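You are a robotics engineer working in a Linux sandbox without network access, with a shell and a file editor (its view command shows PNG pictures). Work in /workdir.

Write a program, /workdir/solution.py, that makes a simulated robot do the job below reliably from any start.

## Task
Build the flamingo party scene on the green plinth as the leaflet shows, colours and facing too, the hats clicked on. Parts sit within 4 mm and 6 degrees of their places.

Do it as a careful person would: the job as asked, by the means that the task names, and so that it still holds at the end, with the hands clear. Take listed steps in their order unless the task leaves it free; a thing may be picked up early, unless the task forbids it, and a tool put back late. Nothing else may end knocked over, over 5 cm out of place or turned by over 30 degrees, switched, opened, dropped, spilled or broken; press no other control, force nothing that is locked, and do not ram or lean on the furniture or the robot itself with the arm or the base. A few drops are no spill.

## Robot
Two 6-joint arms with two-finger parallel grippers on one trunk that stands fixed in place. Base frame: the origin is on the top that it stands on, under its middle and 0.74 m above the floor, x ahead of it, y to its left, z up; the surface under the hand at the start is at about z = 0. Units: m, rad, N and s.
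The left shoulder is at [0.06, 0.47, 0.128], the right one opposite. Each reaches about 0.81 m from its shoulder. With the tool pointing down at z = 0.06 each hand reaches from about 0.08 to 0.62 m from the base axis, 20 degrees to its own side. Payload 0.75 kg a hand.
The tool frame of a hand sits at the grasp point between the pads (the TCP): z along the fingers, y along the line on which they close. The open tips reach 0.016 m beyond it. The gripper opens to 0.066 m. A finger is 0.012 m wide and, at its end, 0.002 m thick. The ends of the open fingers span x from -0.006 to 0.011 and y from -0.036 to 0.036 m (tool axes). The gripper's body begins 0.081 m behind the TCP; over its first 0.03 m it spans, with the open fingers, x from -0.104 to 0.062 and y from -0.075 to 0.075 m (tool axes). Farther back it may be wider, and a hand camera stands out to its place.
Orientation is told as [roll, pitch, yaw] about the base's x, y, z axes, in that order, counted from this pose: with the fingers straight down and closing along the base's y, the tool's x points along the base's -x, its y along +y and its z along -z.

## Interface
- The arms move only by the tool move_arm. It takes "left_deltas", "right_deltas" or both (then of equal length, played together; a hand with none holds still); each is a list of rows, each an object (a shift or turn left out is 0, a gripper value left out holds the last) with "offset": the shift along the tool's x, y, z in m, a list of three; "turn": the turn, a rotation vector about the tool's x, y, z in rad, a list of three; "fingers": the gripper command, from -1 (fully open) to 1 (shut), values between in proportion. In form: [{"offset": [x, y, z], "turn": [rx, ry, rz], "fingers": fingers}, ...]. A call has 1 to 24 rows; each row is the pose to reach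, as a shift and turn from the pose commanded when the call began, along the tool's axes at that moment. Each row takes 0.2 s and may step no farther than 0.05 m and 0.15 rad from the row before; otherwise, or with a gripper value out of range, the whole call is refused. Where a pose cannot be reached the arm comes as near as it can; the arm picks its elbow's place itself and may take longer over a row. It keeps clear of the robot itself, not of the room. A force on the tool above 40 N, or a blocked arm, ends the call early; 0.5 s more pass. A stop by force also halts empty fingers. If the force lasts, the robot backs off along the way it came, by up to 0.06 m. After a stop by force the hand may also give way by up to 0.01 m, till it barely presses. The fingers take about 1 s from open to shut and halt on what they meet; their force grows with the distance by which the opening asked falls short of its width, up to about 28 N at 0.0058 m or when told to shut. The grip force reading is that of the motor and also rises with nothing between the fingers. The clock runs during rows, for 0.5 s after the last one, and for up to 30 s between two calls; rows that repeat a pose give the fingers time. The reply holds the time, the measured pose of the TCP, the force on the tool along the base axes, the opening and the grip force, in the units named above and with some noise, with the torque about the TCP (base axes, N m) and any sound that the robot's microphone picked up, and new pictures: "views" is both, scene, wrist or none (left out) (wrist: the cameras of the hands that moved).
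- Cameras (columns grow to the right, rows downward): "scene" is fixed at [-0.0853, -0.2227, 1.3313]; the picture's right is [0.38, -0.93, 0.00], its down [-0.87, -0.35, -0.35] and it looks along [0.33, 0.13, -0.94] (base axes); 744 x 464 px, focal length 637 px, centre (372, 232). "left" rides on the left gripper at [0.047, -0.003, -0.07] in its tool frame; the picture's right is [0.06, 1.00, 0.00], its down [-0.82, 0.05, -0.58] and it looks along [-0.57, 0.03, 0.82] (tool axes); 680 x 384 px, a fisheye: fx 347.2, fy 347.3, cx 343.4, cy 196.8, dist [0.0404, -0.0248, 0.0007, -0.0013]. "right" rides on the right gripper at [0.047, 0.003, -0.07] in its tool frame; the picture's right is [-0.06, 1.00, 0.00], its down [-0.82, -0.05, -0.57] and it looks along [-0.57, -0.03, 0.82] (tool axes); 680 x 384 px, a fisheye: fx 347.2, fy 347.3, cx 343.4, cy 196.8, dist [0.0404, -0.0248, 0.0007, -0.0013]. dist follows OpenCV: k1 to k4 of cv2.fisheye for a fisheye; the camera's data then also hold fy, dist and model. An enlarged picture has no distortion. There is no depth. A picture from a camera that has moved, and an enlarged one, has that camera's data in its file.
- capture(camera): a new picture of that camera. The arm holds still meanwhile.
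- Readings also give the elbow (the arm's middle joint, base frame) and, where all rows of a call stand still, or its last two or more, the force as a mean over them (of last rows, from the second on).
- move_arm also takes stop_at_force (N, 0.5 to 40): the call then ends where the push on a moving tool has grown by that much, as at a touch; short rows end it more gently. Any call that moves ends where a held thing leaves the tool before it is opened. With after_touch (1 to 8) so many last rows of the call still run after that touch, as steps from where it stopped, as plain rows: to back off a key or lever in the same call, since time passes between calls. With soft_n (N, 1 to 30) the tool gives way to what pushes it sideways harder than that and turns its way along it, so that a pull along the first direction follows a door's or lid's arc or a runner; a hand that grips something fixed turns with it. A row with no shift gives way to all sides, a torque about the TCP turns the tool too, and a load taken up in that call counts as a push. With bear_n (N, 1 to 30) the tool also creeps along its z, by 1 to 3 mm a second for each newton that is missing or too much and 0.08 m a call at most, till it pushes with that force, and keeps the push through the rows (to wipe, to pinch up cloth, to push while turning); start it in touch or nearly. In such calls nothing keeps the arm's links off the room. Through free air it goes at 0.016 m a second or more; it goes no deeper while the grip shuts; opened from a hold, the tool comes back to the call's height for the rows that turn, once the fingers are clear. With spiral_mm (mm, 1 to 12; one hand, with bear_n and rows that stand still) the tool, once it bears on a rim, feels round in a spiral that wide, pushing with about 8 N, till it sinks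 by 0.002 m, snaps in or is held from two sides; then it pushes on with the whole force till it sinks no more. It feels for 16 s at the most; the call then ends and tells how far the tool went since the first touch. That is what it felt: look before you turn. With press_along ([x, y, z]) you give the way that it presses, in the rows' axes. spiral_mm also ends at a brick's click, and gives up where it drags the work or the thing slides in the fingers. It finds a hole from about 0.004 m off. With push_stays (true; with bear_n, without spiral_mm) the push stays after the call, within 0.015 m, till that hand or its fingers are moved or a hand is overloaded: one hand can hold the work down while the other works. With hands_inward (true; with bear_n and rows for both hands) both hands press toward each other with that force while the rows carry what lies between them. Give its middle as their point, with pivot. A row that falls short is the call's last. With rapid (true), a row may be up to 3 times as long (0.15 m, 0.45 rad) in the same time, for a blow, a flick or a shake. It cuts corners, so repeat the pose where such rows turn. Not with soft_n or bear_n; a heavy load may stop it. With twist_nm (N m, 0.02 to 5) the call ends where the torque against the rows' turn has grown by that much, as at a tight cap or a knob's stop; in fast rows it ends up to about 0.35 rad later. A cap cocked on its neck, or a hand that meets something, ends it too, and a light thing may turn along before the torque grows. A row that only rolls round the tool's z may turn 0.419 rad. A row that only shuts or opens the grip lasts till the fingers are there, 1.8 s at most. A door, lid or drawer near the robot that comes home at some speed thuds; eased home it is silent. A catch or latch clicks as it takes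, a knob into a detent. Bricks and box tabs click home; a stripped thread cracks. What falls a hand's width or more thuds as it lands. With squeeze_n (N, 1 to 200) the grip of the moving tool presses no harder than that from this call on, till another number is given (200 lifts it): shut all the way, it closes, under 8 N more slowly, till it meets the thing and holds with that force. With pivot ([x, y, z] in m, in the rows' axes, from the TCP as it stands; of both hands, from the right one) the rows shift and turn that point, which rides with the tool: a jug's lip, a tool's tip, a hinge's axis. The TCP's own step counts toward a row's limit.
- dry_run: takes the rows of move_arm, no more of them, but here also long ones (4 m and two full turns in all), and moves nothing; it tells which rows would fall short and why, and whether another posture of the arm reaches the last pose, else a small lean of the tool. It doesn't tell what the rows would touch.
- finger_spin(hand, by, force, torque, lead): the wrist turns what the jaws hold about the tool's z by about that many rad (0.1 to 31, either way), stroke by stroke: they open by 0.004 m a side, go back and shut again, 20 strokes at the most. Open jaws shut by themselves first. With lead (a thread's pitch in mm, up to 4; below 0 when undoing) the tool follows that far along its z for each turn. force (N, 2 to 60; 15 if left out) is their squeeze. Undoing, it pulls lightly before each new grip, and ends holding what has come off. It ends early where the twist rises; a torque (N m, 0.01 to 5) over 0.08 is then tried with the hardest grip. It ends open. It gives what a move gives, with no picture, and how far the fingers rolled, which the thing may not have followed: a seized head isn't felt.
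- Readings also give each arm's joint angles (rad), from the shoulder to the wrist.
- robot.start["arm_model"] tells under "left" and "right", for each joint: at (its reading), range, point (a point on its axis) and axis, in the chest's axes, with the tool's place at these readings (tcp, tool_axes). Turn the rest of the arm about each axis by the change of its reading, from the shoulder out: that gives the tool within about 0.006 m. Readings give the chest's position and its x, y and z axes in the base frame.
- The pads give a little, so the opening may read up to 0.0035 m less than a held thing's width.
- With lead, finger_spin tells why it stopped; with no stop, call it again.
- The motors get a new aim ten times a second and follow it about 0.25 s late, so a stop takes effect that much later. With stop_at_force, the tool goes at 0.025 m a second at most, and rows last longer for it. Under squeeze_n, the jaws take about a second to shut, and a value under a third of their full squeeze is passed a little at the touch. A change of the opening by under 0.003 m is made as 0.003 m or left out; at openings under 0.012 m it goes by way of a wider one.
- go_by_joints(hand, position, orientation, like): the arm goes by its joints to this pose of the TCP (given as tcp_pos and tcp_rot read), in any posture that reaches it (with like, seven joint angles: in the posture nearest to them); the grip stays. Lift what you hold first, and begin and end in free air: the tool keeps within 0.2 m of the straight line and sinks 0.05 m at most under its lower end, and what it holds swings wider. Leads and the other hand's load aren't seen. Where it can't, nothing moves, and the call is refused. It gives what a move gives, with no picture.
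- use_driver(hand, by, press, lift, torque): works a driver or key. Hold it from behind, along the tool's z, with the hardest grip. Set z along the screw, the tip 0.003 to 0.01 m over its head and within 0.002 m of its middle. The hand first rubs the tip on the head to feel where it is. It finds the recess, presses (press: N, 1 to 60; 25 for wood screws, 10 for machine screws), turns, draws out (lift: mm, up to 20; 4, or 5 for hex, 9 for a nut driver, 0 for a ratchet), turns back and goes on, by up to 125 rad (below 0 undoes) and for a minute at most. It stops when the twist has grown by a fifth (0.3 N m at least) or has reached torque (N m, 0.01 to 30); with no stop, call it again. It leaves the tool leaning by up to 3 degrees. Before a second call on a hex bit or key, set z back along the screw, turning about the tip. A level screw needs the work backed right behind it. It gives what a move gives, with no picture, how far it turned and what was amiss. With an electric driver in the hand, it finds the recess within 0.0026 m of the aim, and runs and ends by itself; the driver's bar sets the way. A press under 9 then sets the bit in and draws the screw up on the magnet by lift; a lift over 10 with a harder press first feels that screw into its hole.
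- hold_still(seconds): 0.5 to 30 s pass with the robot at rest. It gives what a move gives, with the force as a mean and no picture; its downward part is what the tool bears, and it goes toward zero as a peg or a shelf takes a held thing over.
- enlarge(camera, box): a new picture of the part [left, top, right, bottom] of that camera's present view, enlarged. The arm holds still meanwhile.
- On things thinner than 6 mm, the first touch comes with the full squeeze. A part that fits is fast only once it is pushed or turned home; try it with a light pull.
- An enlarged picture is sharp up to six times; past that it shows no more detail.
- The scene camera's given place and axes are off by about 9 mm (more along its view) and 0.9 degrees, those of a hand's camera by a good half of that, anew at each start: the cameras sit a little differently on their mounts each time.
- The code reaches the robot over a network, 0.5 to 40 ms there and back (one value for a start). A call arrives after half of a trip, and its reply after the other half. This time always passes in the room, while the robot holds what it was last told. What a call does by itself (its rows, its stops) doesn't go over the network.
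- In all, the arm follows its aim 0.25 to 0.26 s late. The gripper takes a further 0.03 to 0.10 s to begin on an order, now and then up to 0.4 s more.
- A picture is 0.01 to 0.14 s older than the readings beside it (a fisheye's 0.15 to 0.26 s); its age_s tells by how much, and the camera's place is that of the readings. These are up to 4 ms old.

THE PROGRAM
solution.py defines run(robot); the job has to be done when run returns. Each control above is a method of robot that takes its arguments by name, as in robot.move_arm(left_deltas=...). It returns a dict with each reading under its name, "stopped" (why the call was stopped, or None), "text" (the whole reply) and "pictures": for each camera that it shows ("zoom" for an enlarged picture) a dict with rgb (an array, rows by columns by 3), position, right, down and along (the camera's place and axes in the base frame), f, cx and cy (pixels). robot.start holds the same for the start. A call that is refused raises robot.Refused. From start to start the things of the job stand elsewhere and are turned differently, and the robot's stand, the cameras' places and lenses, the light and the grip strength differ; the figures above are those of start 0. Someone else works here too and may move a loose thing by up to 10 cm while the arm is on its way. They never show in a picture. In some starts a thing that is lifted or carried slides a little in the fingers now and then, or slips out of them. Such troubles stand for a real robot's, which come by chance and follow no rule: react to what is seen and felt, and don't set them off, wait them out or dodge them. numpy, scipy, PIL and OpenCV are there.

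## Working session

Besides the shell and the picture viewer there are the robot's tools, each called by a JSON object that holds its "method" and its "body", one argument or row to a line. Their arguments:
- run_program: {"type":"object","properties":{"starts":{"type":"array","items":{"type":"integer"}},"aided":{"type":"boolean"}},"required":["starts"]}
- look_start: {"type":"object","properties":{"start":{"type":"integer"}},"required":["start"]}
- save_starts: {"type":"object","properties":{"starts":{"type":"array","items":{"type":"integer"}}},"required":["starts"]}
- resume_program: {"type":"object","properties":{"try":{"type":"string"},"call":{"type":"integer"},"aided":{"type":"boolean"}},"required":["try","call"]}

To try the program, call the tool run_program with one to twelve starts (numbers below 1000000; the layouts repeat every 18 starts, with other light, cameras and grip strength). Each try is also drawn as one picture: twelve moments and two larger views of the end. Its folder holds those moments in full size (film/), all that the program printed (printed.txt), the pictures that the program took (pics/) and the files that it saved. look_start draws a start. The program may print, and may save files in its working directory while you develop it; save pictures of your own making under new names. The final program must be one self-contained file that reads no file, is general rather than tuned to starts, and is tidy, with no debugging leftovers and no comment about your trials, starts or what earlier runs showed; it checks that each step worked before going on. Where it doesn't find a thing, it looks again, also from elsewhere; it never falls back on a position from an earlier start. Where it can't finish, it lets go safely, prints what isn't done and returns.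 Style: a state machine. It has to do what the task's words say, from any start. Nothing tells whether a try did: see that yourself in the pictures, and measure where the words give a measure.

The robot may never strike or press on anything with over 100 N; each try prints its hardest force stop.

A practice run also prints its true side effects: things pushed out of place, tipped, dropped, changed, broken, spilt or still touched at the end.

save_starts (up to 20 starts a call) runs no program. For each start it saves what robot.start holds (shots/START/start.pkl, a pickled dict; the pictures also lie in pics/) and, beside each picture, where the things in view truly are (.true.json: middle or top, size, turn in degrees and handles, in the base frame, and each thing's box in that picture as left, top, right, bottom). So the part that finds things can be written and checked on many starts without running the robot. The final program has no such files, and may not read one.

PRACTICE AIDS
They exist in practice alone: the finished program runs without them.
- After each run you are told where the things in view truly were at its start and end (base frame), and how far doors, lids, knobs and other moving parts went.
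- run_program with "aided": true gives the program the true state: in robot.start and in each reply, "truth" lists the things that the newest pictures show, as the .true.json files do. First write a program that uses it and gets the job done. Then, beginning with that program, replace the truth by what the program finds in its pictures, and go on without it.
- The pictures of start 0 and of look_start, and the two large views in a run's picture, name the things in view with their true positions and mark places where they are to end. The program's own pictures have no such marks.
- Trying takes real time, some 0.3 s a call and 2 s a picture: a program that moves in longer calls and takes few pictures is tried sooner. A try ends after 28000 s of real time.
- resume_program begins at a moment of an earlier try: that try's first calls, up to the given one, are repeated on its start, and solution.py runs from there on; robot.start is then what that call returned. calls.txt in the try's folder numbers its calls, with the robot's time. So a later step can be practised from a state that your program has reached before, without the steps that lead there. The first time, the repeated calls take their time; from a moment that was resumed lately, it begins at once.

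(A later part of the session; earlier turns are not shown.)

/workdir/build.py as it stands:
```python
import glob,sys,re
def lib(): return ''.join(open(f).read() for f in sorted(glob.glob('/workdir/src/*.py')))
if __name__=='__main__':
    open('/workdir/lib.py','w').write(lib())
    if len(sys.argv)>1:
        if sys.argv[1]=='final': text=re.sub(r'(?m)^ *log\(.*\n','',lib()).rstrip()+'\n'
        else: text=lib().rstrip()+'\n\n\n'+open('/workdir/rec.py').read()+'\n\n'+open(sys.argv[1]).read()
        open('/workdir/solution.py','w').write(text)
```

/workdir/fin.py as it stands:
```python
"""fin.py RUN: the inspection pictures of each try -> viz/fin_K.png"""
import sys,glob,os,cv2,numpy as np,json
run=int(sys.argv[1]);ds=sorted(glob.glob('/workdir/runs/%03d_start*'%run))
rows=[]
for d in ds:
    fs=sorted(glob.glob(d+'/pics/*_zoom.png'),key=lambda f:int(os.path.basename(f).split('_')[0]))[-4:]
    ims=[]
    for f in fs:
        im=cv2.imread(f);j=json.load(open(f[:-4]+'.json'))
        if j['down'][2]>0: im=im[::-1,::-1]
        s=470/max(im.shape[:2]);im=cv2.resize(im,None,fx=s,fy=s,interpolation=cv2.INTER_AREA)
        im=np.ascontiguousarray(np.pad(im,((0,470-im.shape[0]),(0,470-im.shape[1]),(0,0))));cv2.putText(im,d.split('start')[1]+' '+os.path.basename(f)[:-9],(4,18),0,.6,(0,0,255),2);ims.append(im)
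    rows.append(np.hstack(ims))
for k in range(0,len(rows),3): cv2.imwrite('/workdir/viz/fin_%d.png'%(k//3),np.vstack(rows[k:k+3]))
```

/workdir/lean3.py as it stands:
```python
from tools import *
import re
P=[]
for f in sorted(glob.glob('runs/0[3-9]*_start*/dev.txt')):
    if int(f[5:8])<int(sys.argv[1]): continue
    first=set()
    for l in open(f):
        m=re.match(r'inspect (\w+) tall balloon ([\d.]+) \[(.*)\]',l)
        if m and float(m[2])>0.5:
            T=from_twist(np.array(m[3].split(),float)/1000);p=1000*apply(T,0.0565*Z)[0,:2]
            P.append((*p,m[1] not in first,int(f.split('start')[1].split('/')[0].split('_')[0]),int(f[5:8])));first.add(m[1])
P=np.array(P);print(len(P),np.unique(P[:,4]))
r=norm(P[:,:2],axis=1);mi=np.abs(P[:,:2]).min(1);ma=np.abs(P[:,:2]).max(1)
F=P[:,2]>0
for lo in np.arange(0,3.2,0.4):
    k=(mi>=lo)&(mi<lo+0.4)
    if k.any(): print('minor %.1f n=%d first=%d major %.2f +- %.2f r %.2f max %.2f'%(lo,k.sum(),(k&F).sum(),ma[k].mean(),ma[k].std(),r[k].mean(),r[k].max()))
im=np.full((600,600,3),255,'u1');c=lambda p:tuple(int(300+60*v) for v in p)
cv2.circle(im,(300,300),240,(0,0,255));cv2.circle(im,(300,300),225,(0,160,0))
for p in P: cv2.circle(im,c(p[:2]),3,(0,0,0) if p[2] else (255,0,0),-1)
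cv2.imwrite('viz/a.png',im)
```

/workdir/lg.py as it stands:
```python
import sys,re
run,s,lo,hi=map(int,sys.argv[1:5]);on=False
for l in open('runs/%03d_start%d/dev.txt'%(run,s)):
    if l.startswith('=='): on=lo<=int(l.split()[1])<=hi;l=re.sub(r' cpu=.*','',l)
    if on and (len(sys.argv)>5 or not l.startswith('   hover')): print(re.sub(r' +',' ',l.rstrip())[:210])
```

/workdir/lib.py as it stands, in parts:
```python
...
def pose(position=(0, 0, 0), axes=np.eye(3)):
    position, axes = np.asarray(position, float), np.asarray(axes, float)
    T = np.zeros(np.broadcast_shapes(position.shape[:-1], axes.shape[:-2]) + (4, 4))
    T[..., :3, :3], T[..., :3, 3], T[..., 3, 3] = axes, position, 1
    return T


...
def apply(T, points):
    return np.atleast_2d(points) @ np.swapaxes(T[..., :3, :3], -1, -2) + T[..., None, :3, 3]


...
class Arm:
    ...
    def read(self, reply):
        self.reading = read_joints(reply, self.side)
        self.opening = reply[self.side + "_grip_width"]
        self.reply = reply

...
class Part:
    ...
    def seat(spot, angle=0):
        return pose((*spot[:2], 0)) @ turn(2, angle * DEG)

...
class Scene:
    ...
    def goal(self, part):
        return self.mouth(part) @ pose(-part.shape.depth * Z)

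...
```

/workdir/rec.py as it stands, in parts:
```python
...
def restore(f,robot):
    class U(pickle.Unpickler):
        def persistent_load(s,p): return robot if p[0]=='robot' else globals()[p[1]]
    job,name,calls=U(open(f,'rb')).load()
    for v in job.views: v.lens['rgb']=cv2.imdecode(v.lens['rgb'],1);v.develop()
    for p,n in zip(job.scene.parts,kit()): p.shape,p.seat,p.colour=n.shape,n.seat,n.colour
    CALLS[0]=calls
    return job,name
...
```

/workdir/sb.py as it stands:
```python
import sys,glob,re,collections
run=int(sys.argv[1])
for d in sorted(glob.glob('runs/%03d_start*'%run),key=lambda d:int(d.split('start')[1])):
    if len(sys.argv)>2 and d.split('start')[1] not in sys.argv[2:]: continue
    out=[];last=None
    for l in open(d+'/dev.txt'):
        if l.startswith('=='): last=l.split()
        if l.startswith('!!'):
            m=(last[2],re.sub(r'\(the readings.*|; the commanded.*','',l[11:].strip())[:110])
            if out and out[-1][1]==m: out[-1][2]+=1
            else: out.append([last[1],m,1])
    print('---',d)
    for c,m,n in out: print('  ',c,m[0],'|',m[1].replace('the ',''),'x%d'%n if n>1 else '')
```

{"method": "run_program", "body": {
  "starts": [151,152,153,154,155,156,157,158,159,160,161,162]
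}}

```text
start 151: the program ran to its end; ended at 1333 s after 731 calls; force stops 0; side effects: none; picture: runs/060_start151/film.png
truly, at the start (base frame, m): flamingo figure middle [0.427, 0.23, 0.067], turned -90.0 degrees; flamingo figure middle [0.427, 0.15, 0.061], turned -90.0 degrees; balloon bunch middle [0.377, 0.23, 0.03], turned -90.0 degrees; balloon bunch middle [0.377, 0.15, 0.03], turned -90.0 degrees; balloon bunch middle [0.327, 0.19, 0.03], turned -90.0 degrees; backdrop middle [0.477, 0.19, 0.091], turned -90.0 degrees; tall balloon middle [0.426, -0.346, 0.065], turned -90.0 degrees; tall balloon middle [0.468, -0.224, 0.065], turned -90.0 degrees; short balloon middle [0.501, -0.381, 0.009], turned -33.0 degrees; short balloon middle [0.344, -0.387, 0.007], turned 91.0 degrees; tall balloon middle [0.466, -0.304, 0.065], turned -90.0 degrees; tall balloon middle [0.427, -0.264, 0.065], turned -90.0 degrees; short balloon middle [0.48, -0.147, 0.013], turned 33.0 degrees; short balloon middle [0.426, 0.025, 0.013], turned -13.0 degrees; toy present middle [0.209, -0.384, 0.014], turned -31.0 degrees; toy present middle [0.181, -0.223, 0.008], turned 93.0 degrees
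truly, at the end (base frame, m): flamingo figure middle [0.324, -0.009, 0.071], turned -90.0 degrees; flamingo figure middle [0.324, -0.079, 0.065], turned 90.0 degrees; balloon bunch middle [0.266, 0.017, 0.034], turned -90.0 degrees; balloon bunch middle [0.294, -0.045, 0.034], turned -90.0 degrees; balloon bunch middle [0.266, -0.107, 0.034], turned -90.0 degrees; backdrop middle [0.358, -0.045, 0.095], turned -90.0 degrees; tall balloon middle [0.357, 0.037, 0.069], turned -59.0 degrees; tall balloon middle [0.331, 0.066, 0.069], turned 4.0 degrees; short balloon middle [0.312, 0.037, 0.049], turned 105.0 degrees; short balloon middle [0.287, 0.063, 0.049], turned 101.0 degrees; tall balloon middle [0.356, -0.133, 0.068], turned -75.0 degrees; tall balloon middle [0.331, -0.157, 0.069], turned -75.0 degrees; short balloon middle [0.311, -0.129, 0.049], turned 87.0 degrees; short balloon middle [0.286, -0.157, 0.049], turned 112.0 degrees; toy present middle [0.266, -0.029, 0.026], turned 0.0 degrees; toy present middle [0.265, -0.062, 0.026], turned -91.0 degrees
The scene is built.

start 152: the program ran to its end; ended at 1320 s after 730 calls; force stops 0; side effects: none; picture: runs/060_start152/film.png
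truly, at the start (base frame, m): flamingo figure middle [0.427, 0.23, 0.067], turned -90.0 degrees; flamingo figure middle [0.427, 0.15, 0.061], turned -90.0 degrees; balloon bunch middle [0.377, 0.23, 0.03], turned -90.0 degrees; balloon bunch middle [0.377, 0.15, 0.03], turned -90.0 degrees; balloon bunch middle [0.327, 0.19, 0.03], turned -90.0 degrees; backdrop middle [0.477, 0.19, 0.091], turned -90.0 degrees; tall balloon middle [0.427, -0.346, 0.065], turned -90.0 degrees; tall balloon middle [0.468, -0.223, 0.065], turned -90.0 degrees; short balloon middle [0.301, -0.271, 0.013], turned 14.0 degrees; short balloon middle [0.322, -0.372, 0.011], turned -114.0 degrees; tall balloon middle [0.466, -0.304, 0.065], turned -90.0 degrees; tall balloon middle [0.428, -0.264, 0.065], turned -90.0 degrees; short balloon middle [0.466, 0.063, 0.013], turned -49.0 degrees; short balloon middle [0.466, -0.026, 0.013], turned 45.0 degrees; toy present middle [0.183, -0.381, 0.008], turned -31.0 degrees; toy present middle [0.17, -0.225, 0.014], turned -123.0 degrees
truly, at the end (base frame, m): flamingo figure middle [0.324, -0.009, 0.071], turned -90.0 degrees; flamingo figure middle [0.324, -0.079, 0.065], turned 90.0 degrees; balloon bunch middle [0.266, 0.017, 0.034], turned -90.0 degrees; balloon bunch middle [0.294, -0.045, 0.034], turned -90.0 degrees; balloon bunch middle [0.266, -0.107, 0.034], turned -90.0 degrees; backdrop middle [0.356, -0.044, 0.095], turned -90.0 degrees; tall balloon middle [0.358, 0.038, 0.068], turned -58.0 degrees; tall balloon middle [0.336, 0.068, 0.069], turned -89.0 degrees; short balloon middle [0.31, 0.037, 0.049], turned -140.0 degrees; short balloon middle [0.288, 0.063, 0.049], turned 105.0 degrees; tall balloon middle [0.356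, -0.133, 0.069], turned -75.0 degrees; tall balloon middle [0.334, -0.16, 0.069], turned -75.0 degrees; short balloon middle [0.308, -0.128, 0.049], turned -169.0 degrees; short balloon middle [0.288, -0.154, 0.049], turned 102.0 degrees; toy present middle [0.266, -0.028, 0.026], turned 179.0 degrees; toy present middle [0.266, -0.062, 0.026], turned -91.0 degrees
The scene is built.

start 153: the program ran to its end; ended at 1540 s after 857 calls; force stops 0; side effects: none; picture: runs/060_start153/film.png
truly, at the start (base frame, m): flamingo figure middle [0.427, 0.23, 0.067], turned -90.0 degrees; flamingo figure middle [0.427, 0.15, 0.061], turned -90.0 degrees; balloon bunch middle [0.377, 0.23, 0.03], turned -90.0 degrees; balloon bunch middle [0.377, 0.15, 0.03], turned -90.0 degrees; balloon bunch middle [0.327, 0.19, 0.03], turned -90.0 degrees; backdrop middle [0.477, 0.19, 0.091], turned -90.0 degrees; tall balloon middle [0.427, -0.346, 0.065], turned -90.0 degrees; tall balloon middle [0.468, -0.223, 0.065], turned -90.0 degrees; short balloon middle [0.321, -0.365, 0.012], turned -134.0 degrees; short balloon middle [0.52, -0.365, 0.011], turned -155.0 degrees; tall balloon middle [0.466, -0.304, 0.065], turned -90.0 degrees; tall balloon middle [0.428, -0.264, 0.065], turned -90.0 degrees; short balloon middle [0.499, 0.007, 0.011], turned 82.0 degrees; short balloon middle [0.432, -0.137, 0.013], turned 35.0 degrees; toy present middle [0.229, -0.414, 0.014], turned 161.0 degrees; toy present middle [0.216, -0.181, 0.02], turned 28.0 degrees
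truly, at the end (base frame, m): flamingo figure middle [0.324, -0.008, 0.071], turned -90.0 degrees; flamingo figure middle [0.324, -0.078, 0.065], turned 90.0 degrees; balloon bunch middle [0.266, 0.018, 0.034], turned -90.0 degrees; balloon bunch middle [0.294, -0.044, 0.034], turned -90.0 degrees; balloon bunch middle [0.266, -0.106, 0.034], turned -90.0 degrees; backdrop middle [0.36, -0.045, 0.095], turned -90.0 degrees; tall balloon middle [0.356, 0.038, 0.069], turned -101.0 degrees; tall balloon middle [0.333, 0.07, 0.069], turned -137.0 degrees; short balloon middle [0.31, 0.037, 0.049], turned 129.0 degrees; short balloon middle [0.284, 0.066, 0.049], turned 61.0 degrees; tall balloon middle [0.358, -0.13, 0.069], turned -83.0 degrees; tall balloon middle [0.331, -0.157, 0.069], turned -75.0 degrees; short balloon middle [0.31, -0.127, 0.049], turned 29.0 degrees; short balloon middle [0.287, -0.154, 0.049], turned 103.0 degrees; toy present middle [0.265, -0.028, 0.026], turned -90.0 degrees; toy present middle [0.265, -0.062, 0.026], turned 89.0 degrees
The scene is built.

start 154: the program ran to its end; ended at 1332 s after 740 calls; force stops 0; side effects: none; picture: runs/060_start154/film.png
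truly, at the start (base frame, m): flamingo figure middle [0.427, 0.23, 0.067], turned -90.0 degrees; flamingo figure middle [0.427, 0.15, 0.061], turned -90.0 degrees; balloon bunch middle [0.377, 0.23, 0.03], turned -90.0 degrees; balloon bunch middle [0.377, 0.15, 0.03], turned -90.0 degrees; balloon bunch middle [0.327, 0.19, 0.03], turned -90.0 degrees; backdrop middle [0.477, 0.19, 0.091], turned -90.0 degrees; tall balloon middle [0.426, -0.346, 0.065], turned -90.0 degrees; tall balloon middle [0.468, -0.224, 0.065], turned -90.0 degrees; short balloon middle [0.507, -0.32, 0.012], turned -159.0 degrees; short balloon middle [0.308, -0.369, 0.009], turned 25.0 degrees; tall balloon middle [0.466, -0.304, 0.065], turned -90.0 degrees; tall balloon middle [0.427, -0.264, 0.065], turned -90.0 degrees; short balloon middle [0.461, -0.157, 0.013], turned 80.0 degrees; short balloon middle [0.477, 0.069, 0.013], turned -137.0 degrees; toy present middle [0.253, -0.363, 0.02], turned 104.0 degrees; toy present middle [0.24, -0.27, 0.02], turned -49.0 degrees
truly, at the end (base frame, m): flamingo figure middle [0.324, -0.009, 0.071], turned -91.0 degrees; flamingo figure middle [0.324, -0.079, 0.065], turned 90.0 degrees; balloon bunch middle [0.266, 0.017, 0.034], turned -90.0 degrees; balloon bunch middle [0.294, -0.045, 0.034], turned -90.0 degrees; balloon bunch middle [0.266, -0.107, 0.034], turned -90.0 degrees; backdrop middle [0.359, -0.045, 0.095], turned -90.0 degrees; tall balloon middle [0.357, 0.038, 0.069], turned -58.0 degrees; tall balloon middle [0.334, 0.064, 0.069], turned -16.0 degrees; short balloon middle [0.31, 0.036, 0.049], turned -170.0 degrees; short balloon middle [0.284, 0.066, 0.049], turned 170.0 degrees; tall balloon middle [0.356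, -0.127, 0.069], turned -75.0 degrees; tall balloon middle [0.331, -0.157, 0.069], turned -75.0 degrees; short balloon middle [0.309, -0.128, 0.049], turned 23.0 degrees; short balloon middle [0.288, -0.153, 0.049], turned 137.0 degrees; toy present middle [0.265, -0.028, 0.026], turned 180.0 degrees; toy present middle [0.266, -0.062, 0.026], turned -1.0 degrees
The scene is built.

start 155: the program ran to its end; ended at 1362 s after 754 calls; force stops 0; side effects: none; picture: runs/060_start155/film.png
truly, at the start (base frame, m): flamingo figure middle [0.427, 0.23, 0.067], turned -90.0 degrees; flamingo figure middle [0.427, 0.15, 0.061], turned -90.0 degrees; balloon bunch middle [0.377, 0.23, 0.03], turned -90.0 degrees; balloon bunch middle [0.377, 0.15, 0.03], turned -90.0 degrees; balloon bunch middle [0.327, 0.19, 0.03], turned -90.0 degrees; backdrop middle [0.477, 0.19, 0.091], turned -90.0 degrees; tall balloon middle [0.427, -0.346, 0.065], turned -90.0 degrees; tall balloon middle [0.468, -0.223, 0.065], turned -90.0 degrees; short balloon middle [0.382, -0.305, 0.045], turned -90.0 degrees; short balloon middle [0.487, -0.413, 0.007], turned 83.0 degrees; tall balloon middle [0.466, -0.304, 0.065], turned -90.0 degrees; tall balloon middle [0.428, -0.264, 0.065], turned -90.0 degrees; short balloon middle [0.455, -0.122, 0.013], turned 49.0 degrees; short balloon middle [0.336, -0.205, 0.024], turned 84.0 degrees; toy present middle [0.226, -0.327, 0.02], turned 25.0 degrees; toy present middle [0.229, -0.204, 0.02], turned 37.0 degrees
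truly, at the end (base frame, m): flamingo figure middle [0.323, -0.009, 0.071], turned -90.0 degrees; flamingo figure middle [0.324, -0.079, 0.065], turned 90.0 degrees; balloon bunch middle [0.265, 0.017, 0.034], turned -90.0 degrees; balloon bunch middle [0.293, -0.045, 0.034], turned -90.0 degrees; balloon bunch middle [0.266, -0.107, 0.034], turned -90.0 degrees; backdrop middle [0.355, -0.045, 0.095], turned -90.0 degrees; tall balloon middle [0.357, 0.038, 0.068], turned -59.0 degrees; tall balloon middle [0.33, 0.066, 0.069], turned -106.0 degrees; short balloon middle [0.31, 0.038, 0.049], turned -61.0 degrees; short balloon middle [0.285, 0.064, 0.049], turned -113.0 degrees; tall balloon middle [0.358, -0.132, 0.068], turned -59.0 degrees; tall balloon middle [0.333, -0.16, 0.069], turned -75.0 degrees; short balloon middle [0.309, -0.126, 0.049], turned 85.0 degrees; short balloon middle [0.286, -0.157, 0.049], turned -103.0 degrees; toy present middle [0.265, -0.029, 0.026], turned 90.0 degrees; toy present middle [0.265, -0.063, 0.026], turned 90.0 degrees
The scene is built.

start 156: the program ran to its end; ended at 1363 s after 737 calls; force stops 0; side effects: none; picture: runs/060_start156/film.png
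truly, at the start (base frame, m): flamingo figure middle [0.427, 0.23, 0.067], turned -90.0 degrees; flamingo figure middle [0.427, 0.15, 0.061], turned -90.0 degrees; balloon bunch middle [0.377, 0.23, 0.03], turned -90.0 degrees; balloon bunch middle [0.377, 0.15, 0.03], turned -90.0 degrees; balloon bunch middle [0.327, 0.19, 0.03], turned -90.0 degrees; backdrop middle [0.477, 0.19, 0.091], turned -90.0 degrees; tall balloon middle [0.427, -0.346, 0.065], turned -90.0 degrees; tall balloon middle [0.468, -0.223, 0.065], turned -90.0 degrees; short balloon middle [0.349, -0.408, 0.007], turned -101.0 degrees; short balloon middle [0.508, -0.355, 0.009], turned 134.0 degrees; tall balloon middle [0.466, -0.304, 0.065], turned -90.0 degrees; tall balloon middle [0.428, -0.264, 0.065], turned -90.0 degrees; short balloon middle [0.428, -0.124, 0.013], turned 74.0 degrees; short balloon middle [0.518, -0.152, 0.01], turned -30.0 degrees; toy present middle [0.276, -0.279, 0.02], turned 69.0 degrees; toy present middle [0.164, -0.18, 0.014], turned -20.0 degrees
truly, at the end (base frame, m): flamingo figure middle [0.324, -0.009, 0.071], turned -90.0 degrees; flamingo figure middle [0.324, -0.079, 0.065], turned 90.0 degrees; balloon bunch middle [0.266, 0.017, 0.034], turned -90.0 degrees; balloon bunch middle [0.294, -0.045, 0.034], turned -90.0 degrees; balloon bunch middle [0.266, -0.107, 0.034], turned -90.0 degrees; backdrop middle [0.358, -0.045, 0.095], turned -90.0 degrees; tall balloon middle [0.355, 0.042, 0.069], turned -59.0 degrees; tall balloon middle [0.333, 0.069, 0.069], turned -4.0 degrees; short balloon middle [0.311, 0.038, 0.049], turned -5.0 degrees; short balloon middle [0.287, 0.067, 0.049], turned -50.0 degrees; tall balloon middle [0.355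, -0.133, 0.069], turned -75.0 degrees; tall balloon middle [0.334, -0.16, 0.069], turned -77.0 degrees; short balloon middle [0.311, -0.126, 0.049], turned 86.0 degrees; short balloon middle [0.288, -0.154, 0.049], turned -103.0 degrees; toy present middle [0.265, -0.029, 0.026], turned 90.0 degrees; toy present middle [0.265, -0.063, 0.026], turned -1.0 degrees
The scene is built.

start 157: the program ran to its end; ended at 1607 s after 861 calls; force stops 0; side effects: none; picture: runs/060_start157/film.png
truly, at the start (base frame, m): flamingo figure middle [0.377, 0.23, 0.067], turned -90.0 degrees; flamingo figure middle [0.377, 0.15, 0.061], turned -90.0 degrees; balloon bunch middle [0.327, 0.23, 0.03], turned -90.0 degrees; balloon bunch middle [0.327, 0.15, 0.03], turned -90.0 degrees; balloon bunch middle [0.277, 0.19, 0.03], turned -90.0 degrees; backdrop middle [0.427, 0.19, 0.091], turned -90.0 degrees; tall balloon middle [0.377, -0.346, 0.065], turned -90.0 degrees; tall balloon middle [0.418, -0.224, 0.065], turned -90.0 degrees; short balloon middle [0.332, -0.305, 0.045], turned -90.0 degrees; short balloon middle [0.313, -0.289, 0.029], turned -162.0 degrees; tall balloon middle [0.416, -0.304, 0.065], turned -90.0 degrees; tall balloon middle [0.378, -0.264, 0.065], turned -90.0 degrees; short balloon middle [0.45, -0.174, 0.011], turned -111.0 degrees; short balloon middle [0.428, -0.121, 0.013], turned 28.0 degrees; toy present middle [0.243, -0.452, 0.014], turned 163.0 degrees; toy present middle [0.176, -0.073, 0.02], turned 19.0 degrees
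truly, at the end (base frame, m): flamingo figure middle [0.274, -0.009, 0.071], turned -90.0 degrees; flamingo figure middle [0.274, -0.079, 0.065], turned 90.0 degrees; balloon bunch middle [0.216, 0.017, 0.034], turned -90.0 degrees; balloon bunch middle [0.244, -0.045, 0.034], turned -90.0 degrees; balloon bunch middle [0.216, -0.106, 0.034], turned -90.0 degrees; backdrop middle [0.31, -0.045, 0.095], turned -90.0 degrees; tall balloon middle [0.304, 0.041, 0.069], turned -60.0 degrees; tall balloon middle [0.283, 0.07, 0.069], turned -14.0 degrees; short balloon middle [0.26, 0.038, 0.049], turned -45.0 degrees; short balloon middle [0.237, 0.064, 0.049], turned -64.0 degrees; tall balloon middle [0.303, -0.129, 0.069], turned -60.0 degrees; tall balloon middle [0.283, -0.159, 0.069], turned -71.0 degrees; short balloon middle [0.258, -0.128, 0.049], turned -171.0 degrees; short balloon middle [0.237, -0.154, 0.049], turned 95.0 degrees; toy present middle [0.216, -0.028, 0.026], turned -90.0 degrees; toy present middle [0.216, -0.061, 0.026], turned -1.0 degrees
The scene is built.

start 158: the program ran to its end; ended at 1558 s after 857 calls; force stops 0; side effects: none; picture: runs/060_start158/film.png
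truly, at the start (base frame, m): flamingo figure middle [0.427, 0.23, 0.067], turned -90.0 degrees; flamingo figure middle [0.427, 0.15, 0.061], turned -90.0 degrees; balloon bunch middle [0.377, 0.23, 0.03], turned -90.0 degrees; balloon bunch middle [0.377, 0.15, 0.03], turned -90.0 degrees; balloon bunch middle [0.327, 0.19, 0.03], turned -90.0 degrees; backdrop middle [0.477, 0.19, 0.091], turned -90.0 degrees; tall balloon middle [0.426, -0.346, 0.065], turned -90.0 degrees; tall balloon middle [0.467, -0.224, 0.065], turned -90.0 degrees; short balloon middle [0.326, -0.307, 0.025], turned -59.0 degrees; short balloon middle [0.504, -0.286, 0.013], turned 11.0 degrees; tall balloon middle [0.466, -0.304, 0.065], turned -90.0 degrees; tall balloon middle [0.427, -0.264, 0.065], turned -90.0 degrees; short balloon middle [0.47, -0.073, 0.013], turned 83.0 degrees; short balloon middle [0.425, 0.033, 0.013], turned -116.0 degrees; toy present middle [0.278, -0.361, 0.02], turned 76.0 degrees; toy present middle [0.213, 0.09, 0.02], turned -105.0 degrees
truly, at the end (base frame, m): flamingo figure middle [0.324, -0.008, 0.071], turned -90.0 degrees; flamingo figure middle [0.324, -0.078, 0.065], turned 90.0 degrees; balloon bunch middle [0.266, 0.018, 0.034], turned -90.0 degrees; balloon bunch middle [0.294, -0.045, 0.034], turned -90.0 degrees; balloon bunch middle [0.266, -0.106, 0.034], turned -90.0 degrees; backdrop middle [0.356, -0.044, 0.095], turned -90.0 degrees; tall balloon middle [0.354, 0.041, 0.069], turned -82.0 degrees; tall balloon middle [0.334, 0.07, 0.069], turned -35.0 degrees; short balloon middle [0.31, 0.037, 0.049], turned -14.0 degrees; short balloon middle [0.285, 0.064, 0.049], turned 114.0 degrees; tall balloon middle [0.353, -0.128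, 0.069], turned -76.0 degrees; tall balloon middle [0.334, -0.159, 0.069], turned -61.0 degrees; short balloon middle [0.308, -0.126, 0.049], turned 89.0 degrees; short balloon middle [0.287, -0.155, 0.049], turned 71.0 degrees; toy present middle [0.265, -0.028, 0.026], turned -180.0 degrees; toy present middle [0.267, -0.061, 0.026], turned -90.0 degrees
The scene is built.

start 159: the program ran to its end; ended at 1355 s after 752 calls; force stops 0; side effects: none; picture: runs/060_start159/film.png
truly, at the start (base frame, m): flamingo figure middle [0.427, 0.23, 0.067], turned -90.0 degrees; flamingo figure middle [0.427, 0.15, 0.061], turned -90.0 degrees; balloon bunch middle [0.377, 0.23, 0.03], turned -90.0 degrees; balloon bunch middle [0.377, 0.15, 0.03], turned -90.0 degrees; balloon bunch middle [0.327, 0.19, 0.03], turned -90.0 degrees; backdrop middle [0.477, 0.19, 0.091], turned -90.0 degrees; tall balloon middle [0.427, -0.346, 0.065], turned -90.0 degrees; tall balloon middle [0.468, -0.223, 0.065], turned -90.0 degrees; short balloon middle [0.382, -0.305, 0.045], turned -90.0 degrees; short balloon middle [0.302, -0.252, 0.013], turned -15.0 degrees; tall balloon middle [0.466, -0.304, 0.065], turned -90.0 degrees; tall balloon middle [0.428, -0.264, 0.065], turned -90.0 degrees; short balloon middle [0.495, -0.174, 0.013], turned 16.0 degrees; short balloon middle [0.387, -0.167, 0.013], turned -55.0 degrees; toy present middle [0.214, -0.4, 0.014], turned -102.0 degrees; toy present middle [0.113, -0.17, 0.014], turned -135.0 degrees
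truly, at the end (base frame, m): flamingo figure middle [0.323, -0.008, 0.071], turned -90.0 degrees; flamingo figure middle [0.323, -0.077, 0.065], turned 91.0 degrees; balloon bunch middle [0.266, 0.018, 0.034], turned -90.0 degrees; balloon bunch middle [0.293, -0.044, 0.034], turned -90.0 degrees; balloon bunch middle [0.265, -0.106, 0.034], turned -90.0 degrees; backdrop middle [0.36, -0.044, 0.095], turned -90.0 degrees; tall balloon middle [0.358, 0.041, 0.069], turned -58.0 degrees; tall balloon middle [0.333, 0.065, 0.069], turned -15.0 degrees; short balloon middle [0.31, 0.036, 0.049], turned -61.0 degrees; short balloon middle [0.287, 0.067, 0.049], turned 112.0 degrees; tall balloon middle [0.354, -0.132, 0.069], turned -75.0 degrees; tall balloon middle [0.333, -0.159, 0.069], turned -75.0 degrees; short balloon middle [0.31, -0.128, 0.049], turned 163.0 degrees; short balloon middle [0.287, -0.156, 0.049], turned 10.0 degrees; toy present middle [0.265, -0.027, 0.026], turned 0.0 degrees; toy present middle [0.265, -0.061, 0.026], turned -91.0 degrees
The scene is built.

start 160: the program ran to its end; ended at 1404 s after 766 calls; force stops 0; side effects: none; picture: runs/060_start160/film.png
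truly, at the start (base frame, m): flamingo figure middle [0.377, 0.23, 0.067], turned -90.0 degrees; flamingo figure middle [0.377, 0.15, 0.061], turned -90.0 degrees; balloon bunch middle [0.327, 0.23, 0.03], turned -90.0 degrees; balloon bunch middle [0.327, 0.15, 0.03], turned -90.0 degrees; balloon bunch middle [0.277, 0.19, 0.03], turned -90.0 degrees; backdrop middle [0.427, 0.19, 0.091], turned -90.0 degrees; tall balloon middle [0.377, -0.346, 0.065], turned -90.0 degrees; tall balloon middle [0.417, -0.224, 0.065], turned -90.0 degrees; short balloon middle [0.459, -0.391, 0.007], turned 160.0 degrees; short balloon middle [0.31, -0.308, 0.029], turned 162.0 degrees; tall balloon middle [0.416, -0.304, 0.065], turned -90.0 degrees; tall balloon middle [0.378, -0.264, 0.065], turned -90.0 degrees; short balloon middle [0.393, -0.191, 0.013], turned -44.0 degrees; short balloon middle [0.404, -0.138, 0.013], turned 146.0 degrees; toy present middle [0.232, -0.303, 0.02], turned 158.0 degrees; toy present middle [0.178, -0.227, 0.02], turned 115.0 degrees
truly, at the end (base frame, m): flamingo figure middle [0.272, -0.009, 0.071], turned -90.0 degrees; flamingo figure middle [0.271, -0.079, 0.065], turned 90.0 degrees; balloon bunch middle [0.214, 0.017, 0.034], turned -91.0 degrees; balloon bunch middle [0.242, -0.046, 0.034], turned -91.0 degrees; balloon bunch middle [0.213, -0.107, 0.034], turned -90.0 degrees; backdrop middle [0.308, -0.045, 0.095], turned -90.0 degrees; tall balloon middle [0.307, 0.038, 0.069], turned -83.0 degrees; tall balloon middle [0.28, 0.064, 0.068], turned -22.0 degrees; short balloon middle [0.256, 0.037, 0.049], turned -108.0 degrees; short balloon middle [0.235, 0.065, 0.049], turned 159.0 degrees; tall balloon middle [0.302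, -0.128, 0.069], turned -61.0 degrees; tall balloon middle [0.28, -0.155, 0.069], turned -62.0 degrees; short balloon middle [0.257, -0.127, 0.049], turned -53.0 degrees; short balloon middle [0.233, -0.155, 0.049], turned 89.0 degrees; toy present middle [0.213, -0.028, 0.026], turned 179.0 degrees; toy present middle [0.214, -0.062, 0.026], turned 179.0 degrees
The scene is built.

start 161: the program ran to its end; ended at 1510 s after 836 calls; force stops 0; side effects: none; picture: runs/060_start161/film.png
truly, at the start (base frame, m): flamingo figure middle [0.427, 0.23, 0.067], turned -90.0 degrees; flamingo figure middle [0.427, 0.15, 0.061], turned -90.0 degrees; balloon bunch middle [0.377, 0.23, 0.03], turned -90.0 degrees; balloon bunch middle [0.377, 0.15, 0.03], turned -90.0 degrees; balloon bunch middle [0.327, 0.19, 0.03], turned -90.0 degrees; backdrop middle [0.477, 0.19, 0.091], turned -90.0 degrees; tall balloon middle [0.427, -0.346, 0.065], turned -90.0 degrees; tall balloon middle [0.468, -0.223, 0.065], turned -90.0 degrees; short balloon middle [0.351, -0.383, 0.009], turned -71.0 degrees; short balloon middle [0.306, -0.283, 0.013], turned 170.0 degrees; tall balloon middle [0.466, -0.304, 0.065], turned -90.0 degrees; tall balloon middle [0.428, -0.264, 0.065], turned -90.0 degrees; short balloon middle [0.458, 0.03, 0.013], turned -55.0 degrees; short balloon middle [0.382, -0.225, 0.045], turned -90.0 degrees; toy present middle [0.297, -0.402, 0.014], turned -49.0 degrees; toy present middle [0.145, -0.175, 0.014], turned -111.0 degrees
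truly, at the end (base frame, m): flamingo figure middle [0.324, -0.009, 0.071], turned -90.0 degrees; flamingo figure middle [0.324, -0.079, 0.065], turned 90.0 degrees; balloon bunch middle [0.266, 0.017, 0.034], turned -90.0 degrees; balloon bunch middle [0.294, -0.045, 0.034], turned -90.0 degrees; balloon bunch middle [0.265, -0.107, 0.034], turned -90.0 degrees; backdrop middle [0.36, -0.044, 0.095], turned -90.0 degrees; tall balloon middle [0.358, 0.038, 0.068], turned -59.0 degrees; tall balloon middle [0.331, 0.068, 0.069], turned -88.0 degrees; short balloon middle [0.311, 0.036, 0.049], turned -156.0 degrees; short balloon middle [0.285, 0.064, 0.049], turned 75.0 degrees; tall balloon middle [0.353, -0.13, 0.069], turned -75.0 degrees; tall balloon middle [0.334, -0.159, 0.069], turned -60.0 degrees; short balloon middle [0.309, -0.127, 0.049], turned 77.0 degrees; short balloon middle [0.285, -0.156, 0.049], turned -150.0 degrees; toy present middle [0.265, -0.028, 0.026], turned 0.0 degrees; toy present middle [0.265, -0.062, 0.026], turned -91.0 degrees
The scene is built.

start 162: the program ran to its end; ended at 1390 s after 755 calls; force stops 0; side effects: none; picture: runs/060_start162/film.png
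truly, at the start (base frame, m): flamingo figure middle [0.427, 0.23, 0.067], turned -90.0 degrees; flamingo figure middle [0.427, 0.15, 0.061], turned -90.0 degrees; balloon bunch middle [0.377, 0.23, 0.03], turned -90.0 degrees; balloon bunch middle [0.377, 0.15, 0.03], turned -90.0 degrees; balloon bunch middle [0.327, 0.19, 0.03], turned -90.0 degrees; backdrop middle [0.477, 0.19, 0.091], turned -90.0 degrees; tall balloon middle [0.427, -0.346, 0.065], turned -90.0 degrees; tall balloon middle [0.467, -0.224, 0.065], turned -90.0 degrees; short balloon middle [0.394, -0.36, 0.026], turned -59.0 degrees; short balloon middle [0.484, -0.373, 0.011], turned 122.0 degrees; tall balloon middle [0.466, -0.304, 0.065], turned -90.0 degrees; tall balloon middle [0.428, -0.264, 0.065], turned -90.0 degrees; short balloon middle [0.315, -0.21, 0.013], turned 158.0 degrees; short balloon middle [0.433, -0.148, 0.013], turned -61.0 degrees; toy present middle [0.239, -0.387, 0.014], turned 92.0 degrees; toy present middle [0.234, -0.215, 0.02], turned 71.0 degrees
truly, at the end (base frame, m): flamingo figure middle [0.324, -0.008, 0.071], turned -90.0 degrees; flamingo figure middle [0.324, -0.078, 0.065], turned 90.0 degrees; balloon bunch middle [0.266, 0.018, 0.034], turned -90.0 degrees; balloon bunch middle [0.294, -0.044, 0.034], turned -90.0 degrees; balloon bunch middle [0.266, -0.106, 0.034], turned -90.0 degrees; backdrop middle [0.355, -0.044, 0.095], turned -90.0 degrees; tall balloon middle [0.356, 0.038, 0.069], turned -59.0 degrees; tall balloon middle [0.333, 0.07, 0.069], turned -105.0 degrees; short balloon middle [0.311, 0.036, 0.049], turned -28.0 degrees; short balloon middle [0.286, 0.065, 0.049], turned 106.0 degrees; tall balloon middle [0.356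, -0.133, 0.069], turned -75.0 degrees; tall balloon middle [0.334, -0.154, 0.069], turned -75.0 degrees; short balloon middle [0.31, -0.127, 0.049], turned 156.0 degrees; short balloon middle [0.285, -0.154, 0.049], turned 105.0 degrees; toy present middle [0.265, -0.028, 0.026], turned 180.0 degrees; toy present middle [0.266, -0.062, 0.026], turned 90.0 degrees
The scene is built.
```

```bash
cd /workdir && export OMP_NUM_THREADS=1 OPENBLAS_NUM_THREADS=1 && python3 build.py final && cp solution.py bak/solution_036_final.py
python3 sb.py 60 | cut -c1-150; python3 lean3.py 60; grep -h "END" runs/060_*/dev.txt | tr '\n' ' '; python3 fin.py 60; cat fl2.py | head -30
```

```text
--- runs/060_start151
   205 insert | yellow bunch did not find its way in 
--- runs/060_start152
   240 insert | purple bunch did not find its way in x2
   447 insert | pink flamingo did not find its way in x2
--- runs/060_start153
   240 insert | purple bunch did not find its way in 
   458 insert | orange flamingo did not find its way in 
   513 insert | pink flamingo did not find its way in x2
   611 measure | teal hat has moved in fingers 
   621 insert | teal hat did not find its way in 
   833 release | yellow hat was not seen in its seat 
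--- runs/060_start154
--- runs/060_start155
   226 insert | purple bunch did not find its way in 
   338 insert | orange short balloon did not find its way in 
   448 insert | pink flamingo did not find its way in 
   698 insert | pale backdrop did not find its way in 
   709 measure | seat of pale backdrop was not seen from two sides 
--- runs/060_start156
--- runs/060_start157
   227 insert | yellow bunch did not find its way in 
   761 approach | pale backdrop has been moved 
   806 measure | pale backdrop has moved in fingers 
--- runs/060_start158
   119 carry | there is no room to bring blue present to its seat 
   174 insert | pink bunch did not find its way in x2
   290 measure | purple bunch has moved in fingers 
   547 insert | yellow hat did not find its way in 
   626 measure | purple tall balloon has moved in fingers 
   700 measure | orange tall balloon has moved in fingers 
   779 insert | pale backdrop did not find its way in x2
--- runs/060_start159
   198 insert | yellow bunch did not find its way in 
--- runs/060_start160
   87 insert | teal present did not find its way in 
   119 approach | blue present has been moved 
   147 locate | blue present is not where it was 
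   628 measure | yellow tall balloon has moved in fingers 
--- runs/060_start161
   163 insert | pink bunch did not find its way in x2
   750 insert | pale backdrop did not find its way in x2
--- runs/060_start162
   225 insert | purple bunch did not find its way in x2
   443 measure | orange flamingo has moved in fingers 
54 [60.]
minor 0.0 n=26 first=21 major 2.80 +- 0.41 r 2.82 max 3.52
minor 0.4 n=16 first=14 major 2.63 +- 0.38 r 2.69 max 3.23
minor 0.8 n=6 first=6 major 2.58 +- 0.40 r 2.79 max 3.32
minor 1.2 n=2 first=2 major 2.28 +- 0.05 r 2.65 max 2.69
minor 2.0 n=2 first=2 major 2.45 +- 0.03 r 3.28 max 3.35
minor 2.4 n=2 first=2 major 2.51 +- 0.03 r 3.50 max 3.52
END setbacks 0.4 END setbacks 1.6 END setbacks 3.2 END setbacks 0.0 END setbacks 2.1 END setbacks 0.0 END setbacks 0.9 END setbacks 3.7 END setbacks 0.4 END setbacks 1.9 END setbacks 1.6 END setbacks 1.1 """fl2.py RUNS: the hats' offsets from their upright places as the last inspection saw them, the true tilts, and the grips for them"""
from tools import *
for run in sys.argv[1:]:
  for d in sorted(glob.glob('/workdir/runs/%03d_start*'%int(run))):
    fs=sorted(glob.glob(d+'/s*_finish.pkl'))
    if not fs: continue
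    job=restore(fs[0],None)[0];S=job.scene;L=calls(d);tr={}
    for n,k,o,t in L:
        for th in o.get('truth',[]):
            if 'flamingo' in th['name']: tr['pink' if th['size'][2]>.11 else 'orange']=th['tilt']
    for p in S.parts:
        if p.bearer is None or not p.seated: continue
        up=S.goal(p.bearer)@p.seat@pose(-p.shape.depth*Z)
        off=1000*(apply(p.T,p.shape.height/2*Z)-apply(up,p.shape.height/2*Z))[0]
        b=p.bearer;t=time.time()
        try: g,pl=best_grip(S,p,job.arms);info=(g.arm.side,(p.T@g.G)[:3,2],(p.T@g.G)[:3,1],round(float(g.cost),1),pl is not None)
        except Setback as e: info=(e,)
        print(d[-12:],p,off,'bearer tilt seen %.1f'%np.degrees(np.arcsin(b.T[0,2])),'true',tr[b.colour],*info)
```

```bash
cd /workdir && export OMP_NUM_THREADS=1 OPENBLAS_NUM_THREADS=1 && python3 lg.py 60 153 785 860 | grep -v "tall\|bunch\|short\|present" | cut -c1-170 | head -60; cat > hats60.py <<'E'
from tools import *
exec(open('rec.py').read())
for d in sorted(glob.glob('runs/%03d_start*'%int(sys.argv[1]))):
    job=restore(sorted(glob.glob(d+'/s*_finish.pkl'))[0],None)[0];S=job.scene;row=[]
    for p in S.parts:
        if p.bearer:
            up=S.goal(p.bearer)@p.seat@pose(-p.shape.depth*Z)
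            row.append((str(p),1000*(apply(p.T,p.shape.height/2*Z)-apply(up,p.shape.height/2*Z))[0],p.clicked))
    print(d[-3:],*[x for r in row for x in r])
E
python3 hats60.py 60
python3 - <<'E'
import cv2,numpy as np
ims=[cv2.imread('/workdir/viz/fin_%d.png'%k) for k in range(4)]
cells=[im[r*470:(r+1)*470,3*470:4*470] for im in ims for r in range(3)]
cv2.imwrite('/workdir/viz/a.png',np.vstack([np.hstack(cells[i:i+4]) for i in (0,4,8)]))
E
```

```text
== 787 insert pale backdrop t=1415
 touch [ 0.11 -0.05 0.21] [ 0.39 0.74 -3.53] [-2.6, 2.1, 1.7]
 push 9.1 0.0 [ -0.05 1.74 -10.42 0.58 -5.24 -7.55] [2.1, -2.7, 5.0] []
 push 14.0 1 [ 0.99 -0.12 -13.04 -7.48 -4.84 3.58] [4.7, -5.3, 9.6] []
== 804 release pale backdrop t=1442
let go 11.0 21.0
sits pale backdrop 0.604 [ -2.12 1.32 0.02 -0.43 32.55 -16.23]
== 808 choose pale backdrop t=1447
== 808 inspect None t=1447
inspect orange flamingo 0.803 [ 0.46 0.28 0.29 -2.54 -2.71 -4.5 ]
inspect pink flamingo 0.818 [-0.42 -0.68 0.13 -1.18 29.85 1.26]
inspect yellow hat 0.793 [ 0.1 -0.02 -0.04 -4. -4.07 1307.88]
inspect teal hat 0.775 [ 0.16 0.02 -0.04 -0.16 2.69 4.49]
inspect pale backdrop 0.771 [ 0.31 -0.32 0.34 -1.58 31.02 -2.52]
== 821 choose None t=1473
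== 821 locate yellow hat t=1473
found yellow hat 0.775 [320.68 -24.68 129.44] [-0.03 -0. 1. ]
== 826 plan yellow hat t=1485
grip left [ 3.25 -5.63 -6.26] [ 0.25 -0.43 -0.87] 23.0 2.054 False
== 826 approach yellow hat t=1485
approach 0.75 0.828 [ 0.05 -0.41 -0.14]
== 829 grasp yellow hat t=1490
grasp error [ 2.42 -0.6 0.4 -0.09 5.31 1.67]
width 0.014 19.6
== 831 straighten yellow hat t=1494
tilt [ 3.21 -0.3 110.07] [ -2.75 -29.17 0. ]
tilt [ 1.25 -0.89 109.71] [ -8.1 -11.36 0. ]
tilt [ 0.69 -0.86 109.94] [-7.78 -6.23 0. ]
== 833 release yellow hat t=1496
let go 23.0 28.0
sits yellow hat 0.0 [ 0. -0. 0. 0. -0. -0.]
!! SETBACK the yellow hat was not seen in its seat
== 837 recover yellow hat t=1500
let go 23.0 33.0
== 840 choose yellow hat t=1504
== 840 locate yellow hat t=1504
found yellow hat 0.787 [325.01 -24.85 129.23] [ 0.01 -0. 1. ]
== 846 choose yellow hat t=1516
== 846 inspect None t=1516
inspect orange flamingo 0.765 [ 0.33 0.19 0.29 -0.79 -0.13 -2.88]
inspect pink flamingo 0.82 [-0.06 -0.59 0.21 -2.77 -7.3 -0.33]
inspect yellow hat 0.803 [ -0.17 -0. -0.12 6.44 -5.75 3138.21]
inspect teal hat 0.805 [ 0. 0.08 -0.19 3.96 -0.96 2.87]
inspect pale backdrop 0.752 [ 0.11 -0.49 0.22 -0.81 30.97 -1.6 ]
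== 856 choose None t=1536
== 856 finish None t=1536
END setbacks 3.2
151 yellow hat [-0.1   0.21  0.32] True teal hat [-0.14  0.3   0.27] True
152 yellow hat [0.05 0.3  0.28] True teal hat [-0.26 -0.42  0.24] True
153 yellow hat [1.07 0.3  0.04] True teal hat [0.34 0.31 0.09] True
154 yellow hat [-0.09  0.02  0.21] True teal hat [ 0.32 -0.22  0.31] True
155 yellow hat [-0.48  0.2   0.28] True teal hat [0.08 0.22 0.24] True
156 yellow hat [0.19 0.35 0.2 ] True teal hat [ 0.23 -0.42  0.2 ] True
157 yellow hat [ 0.37 -0.03  0.05] True teal hat [ 0.02 -0.19 -0.04] True
158 yellow hat [0.37 0.58 0.22] True teal hat [-0.18  0.64  0.35] True
159 yellow hat [-0.12  0.33  0.29] True teal hat [-0.11  0.4   0.31] True
160 yellow hat [-0.05  0.23  0.16] True teal hat [-0.2   0.52  0.28] True
161 yellow hat [-0.26  0.58  0.27] True teal hat [-0.33 -0.22  0.48] True
162 yellow hat [0.24 0.56 0.28] True teal hat [-0.17  0.3   0.42] True
```

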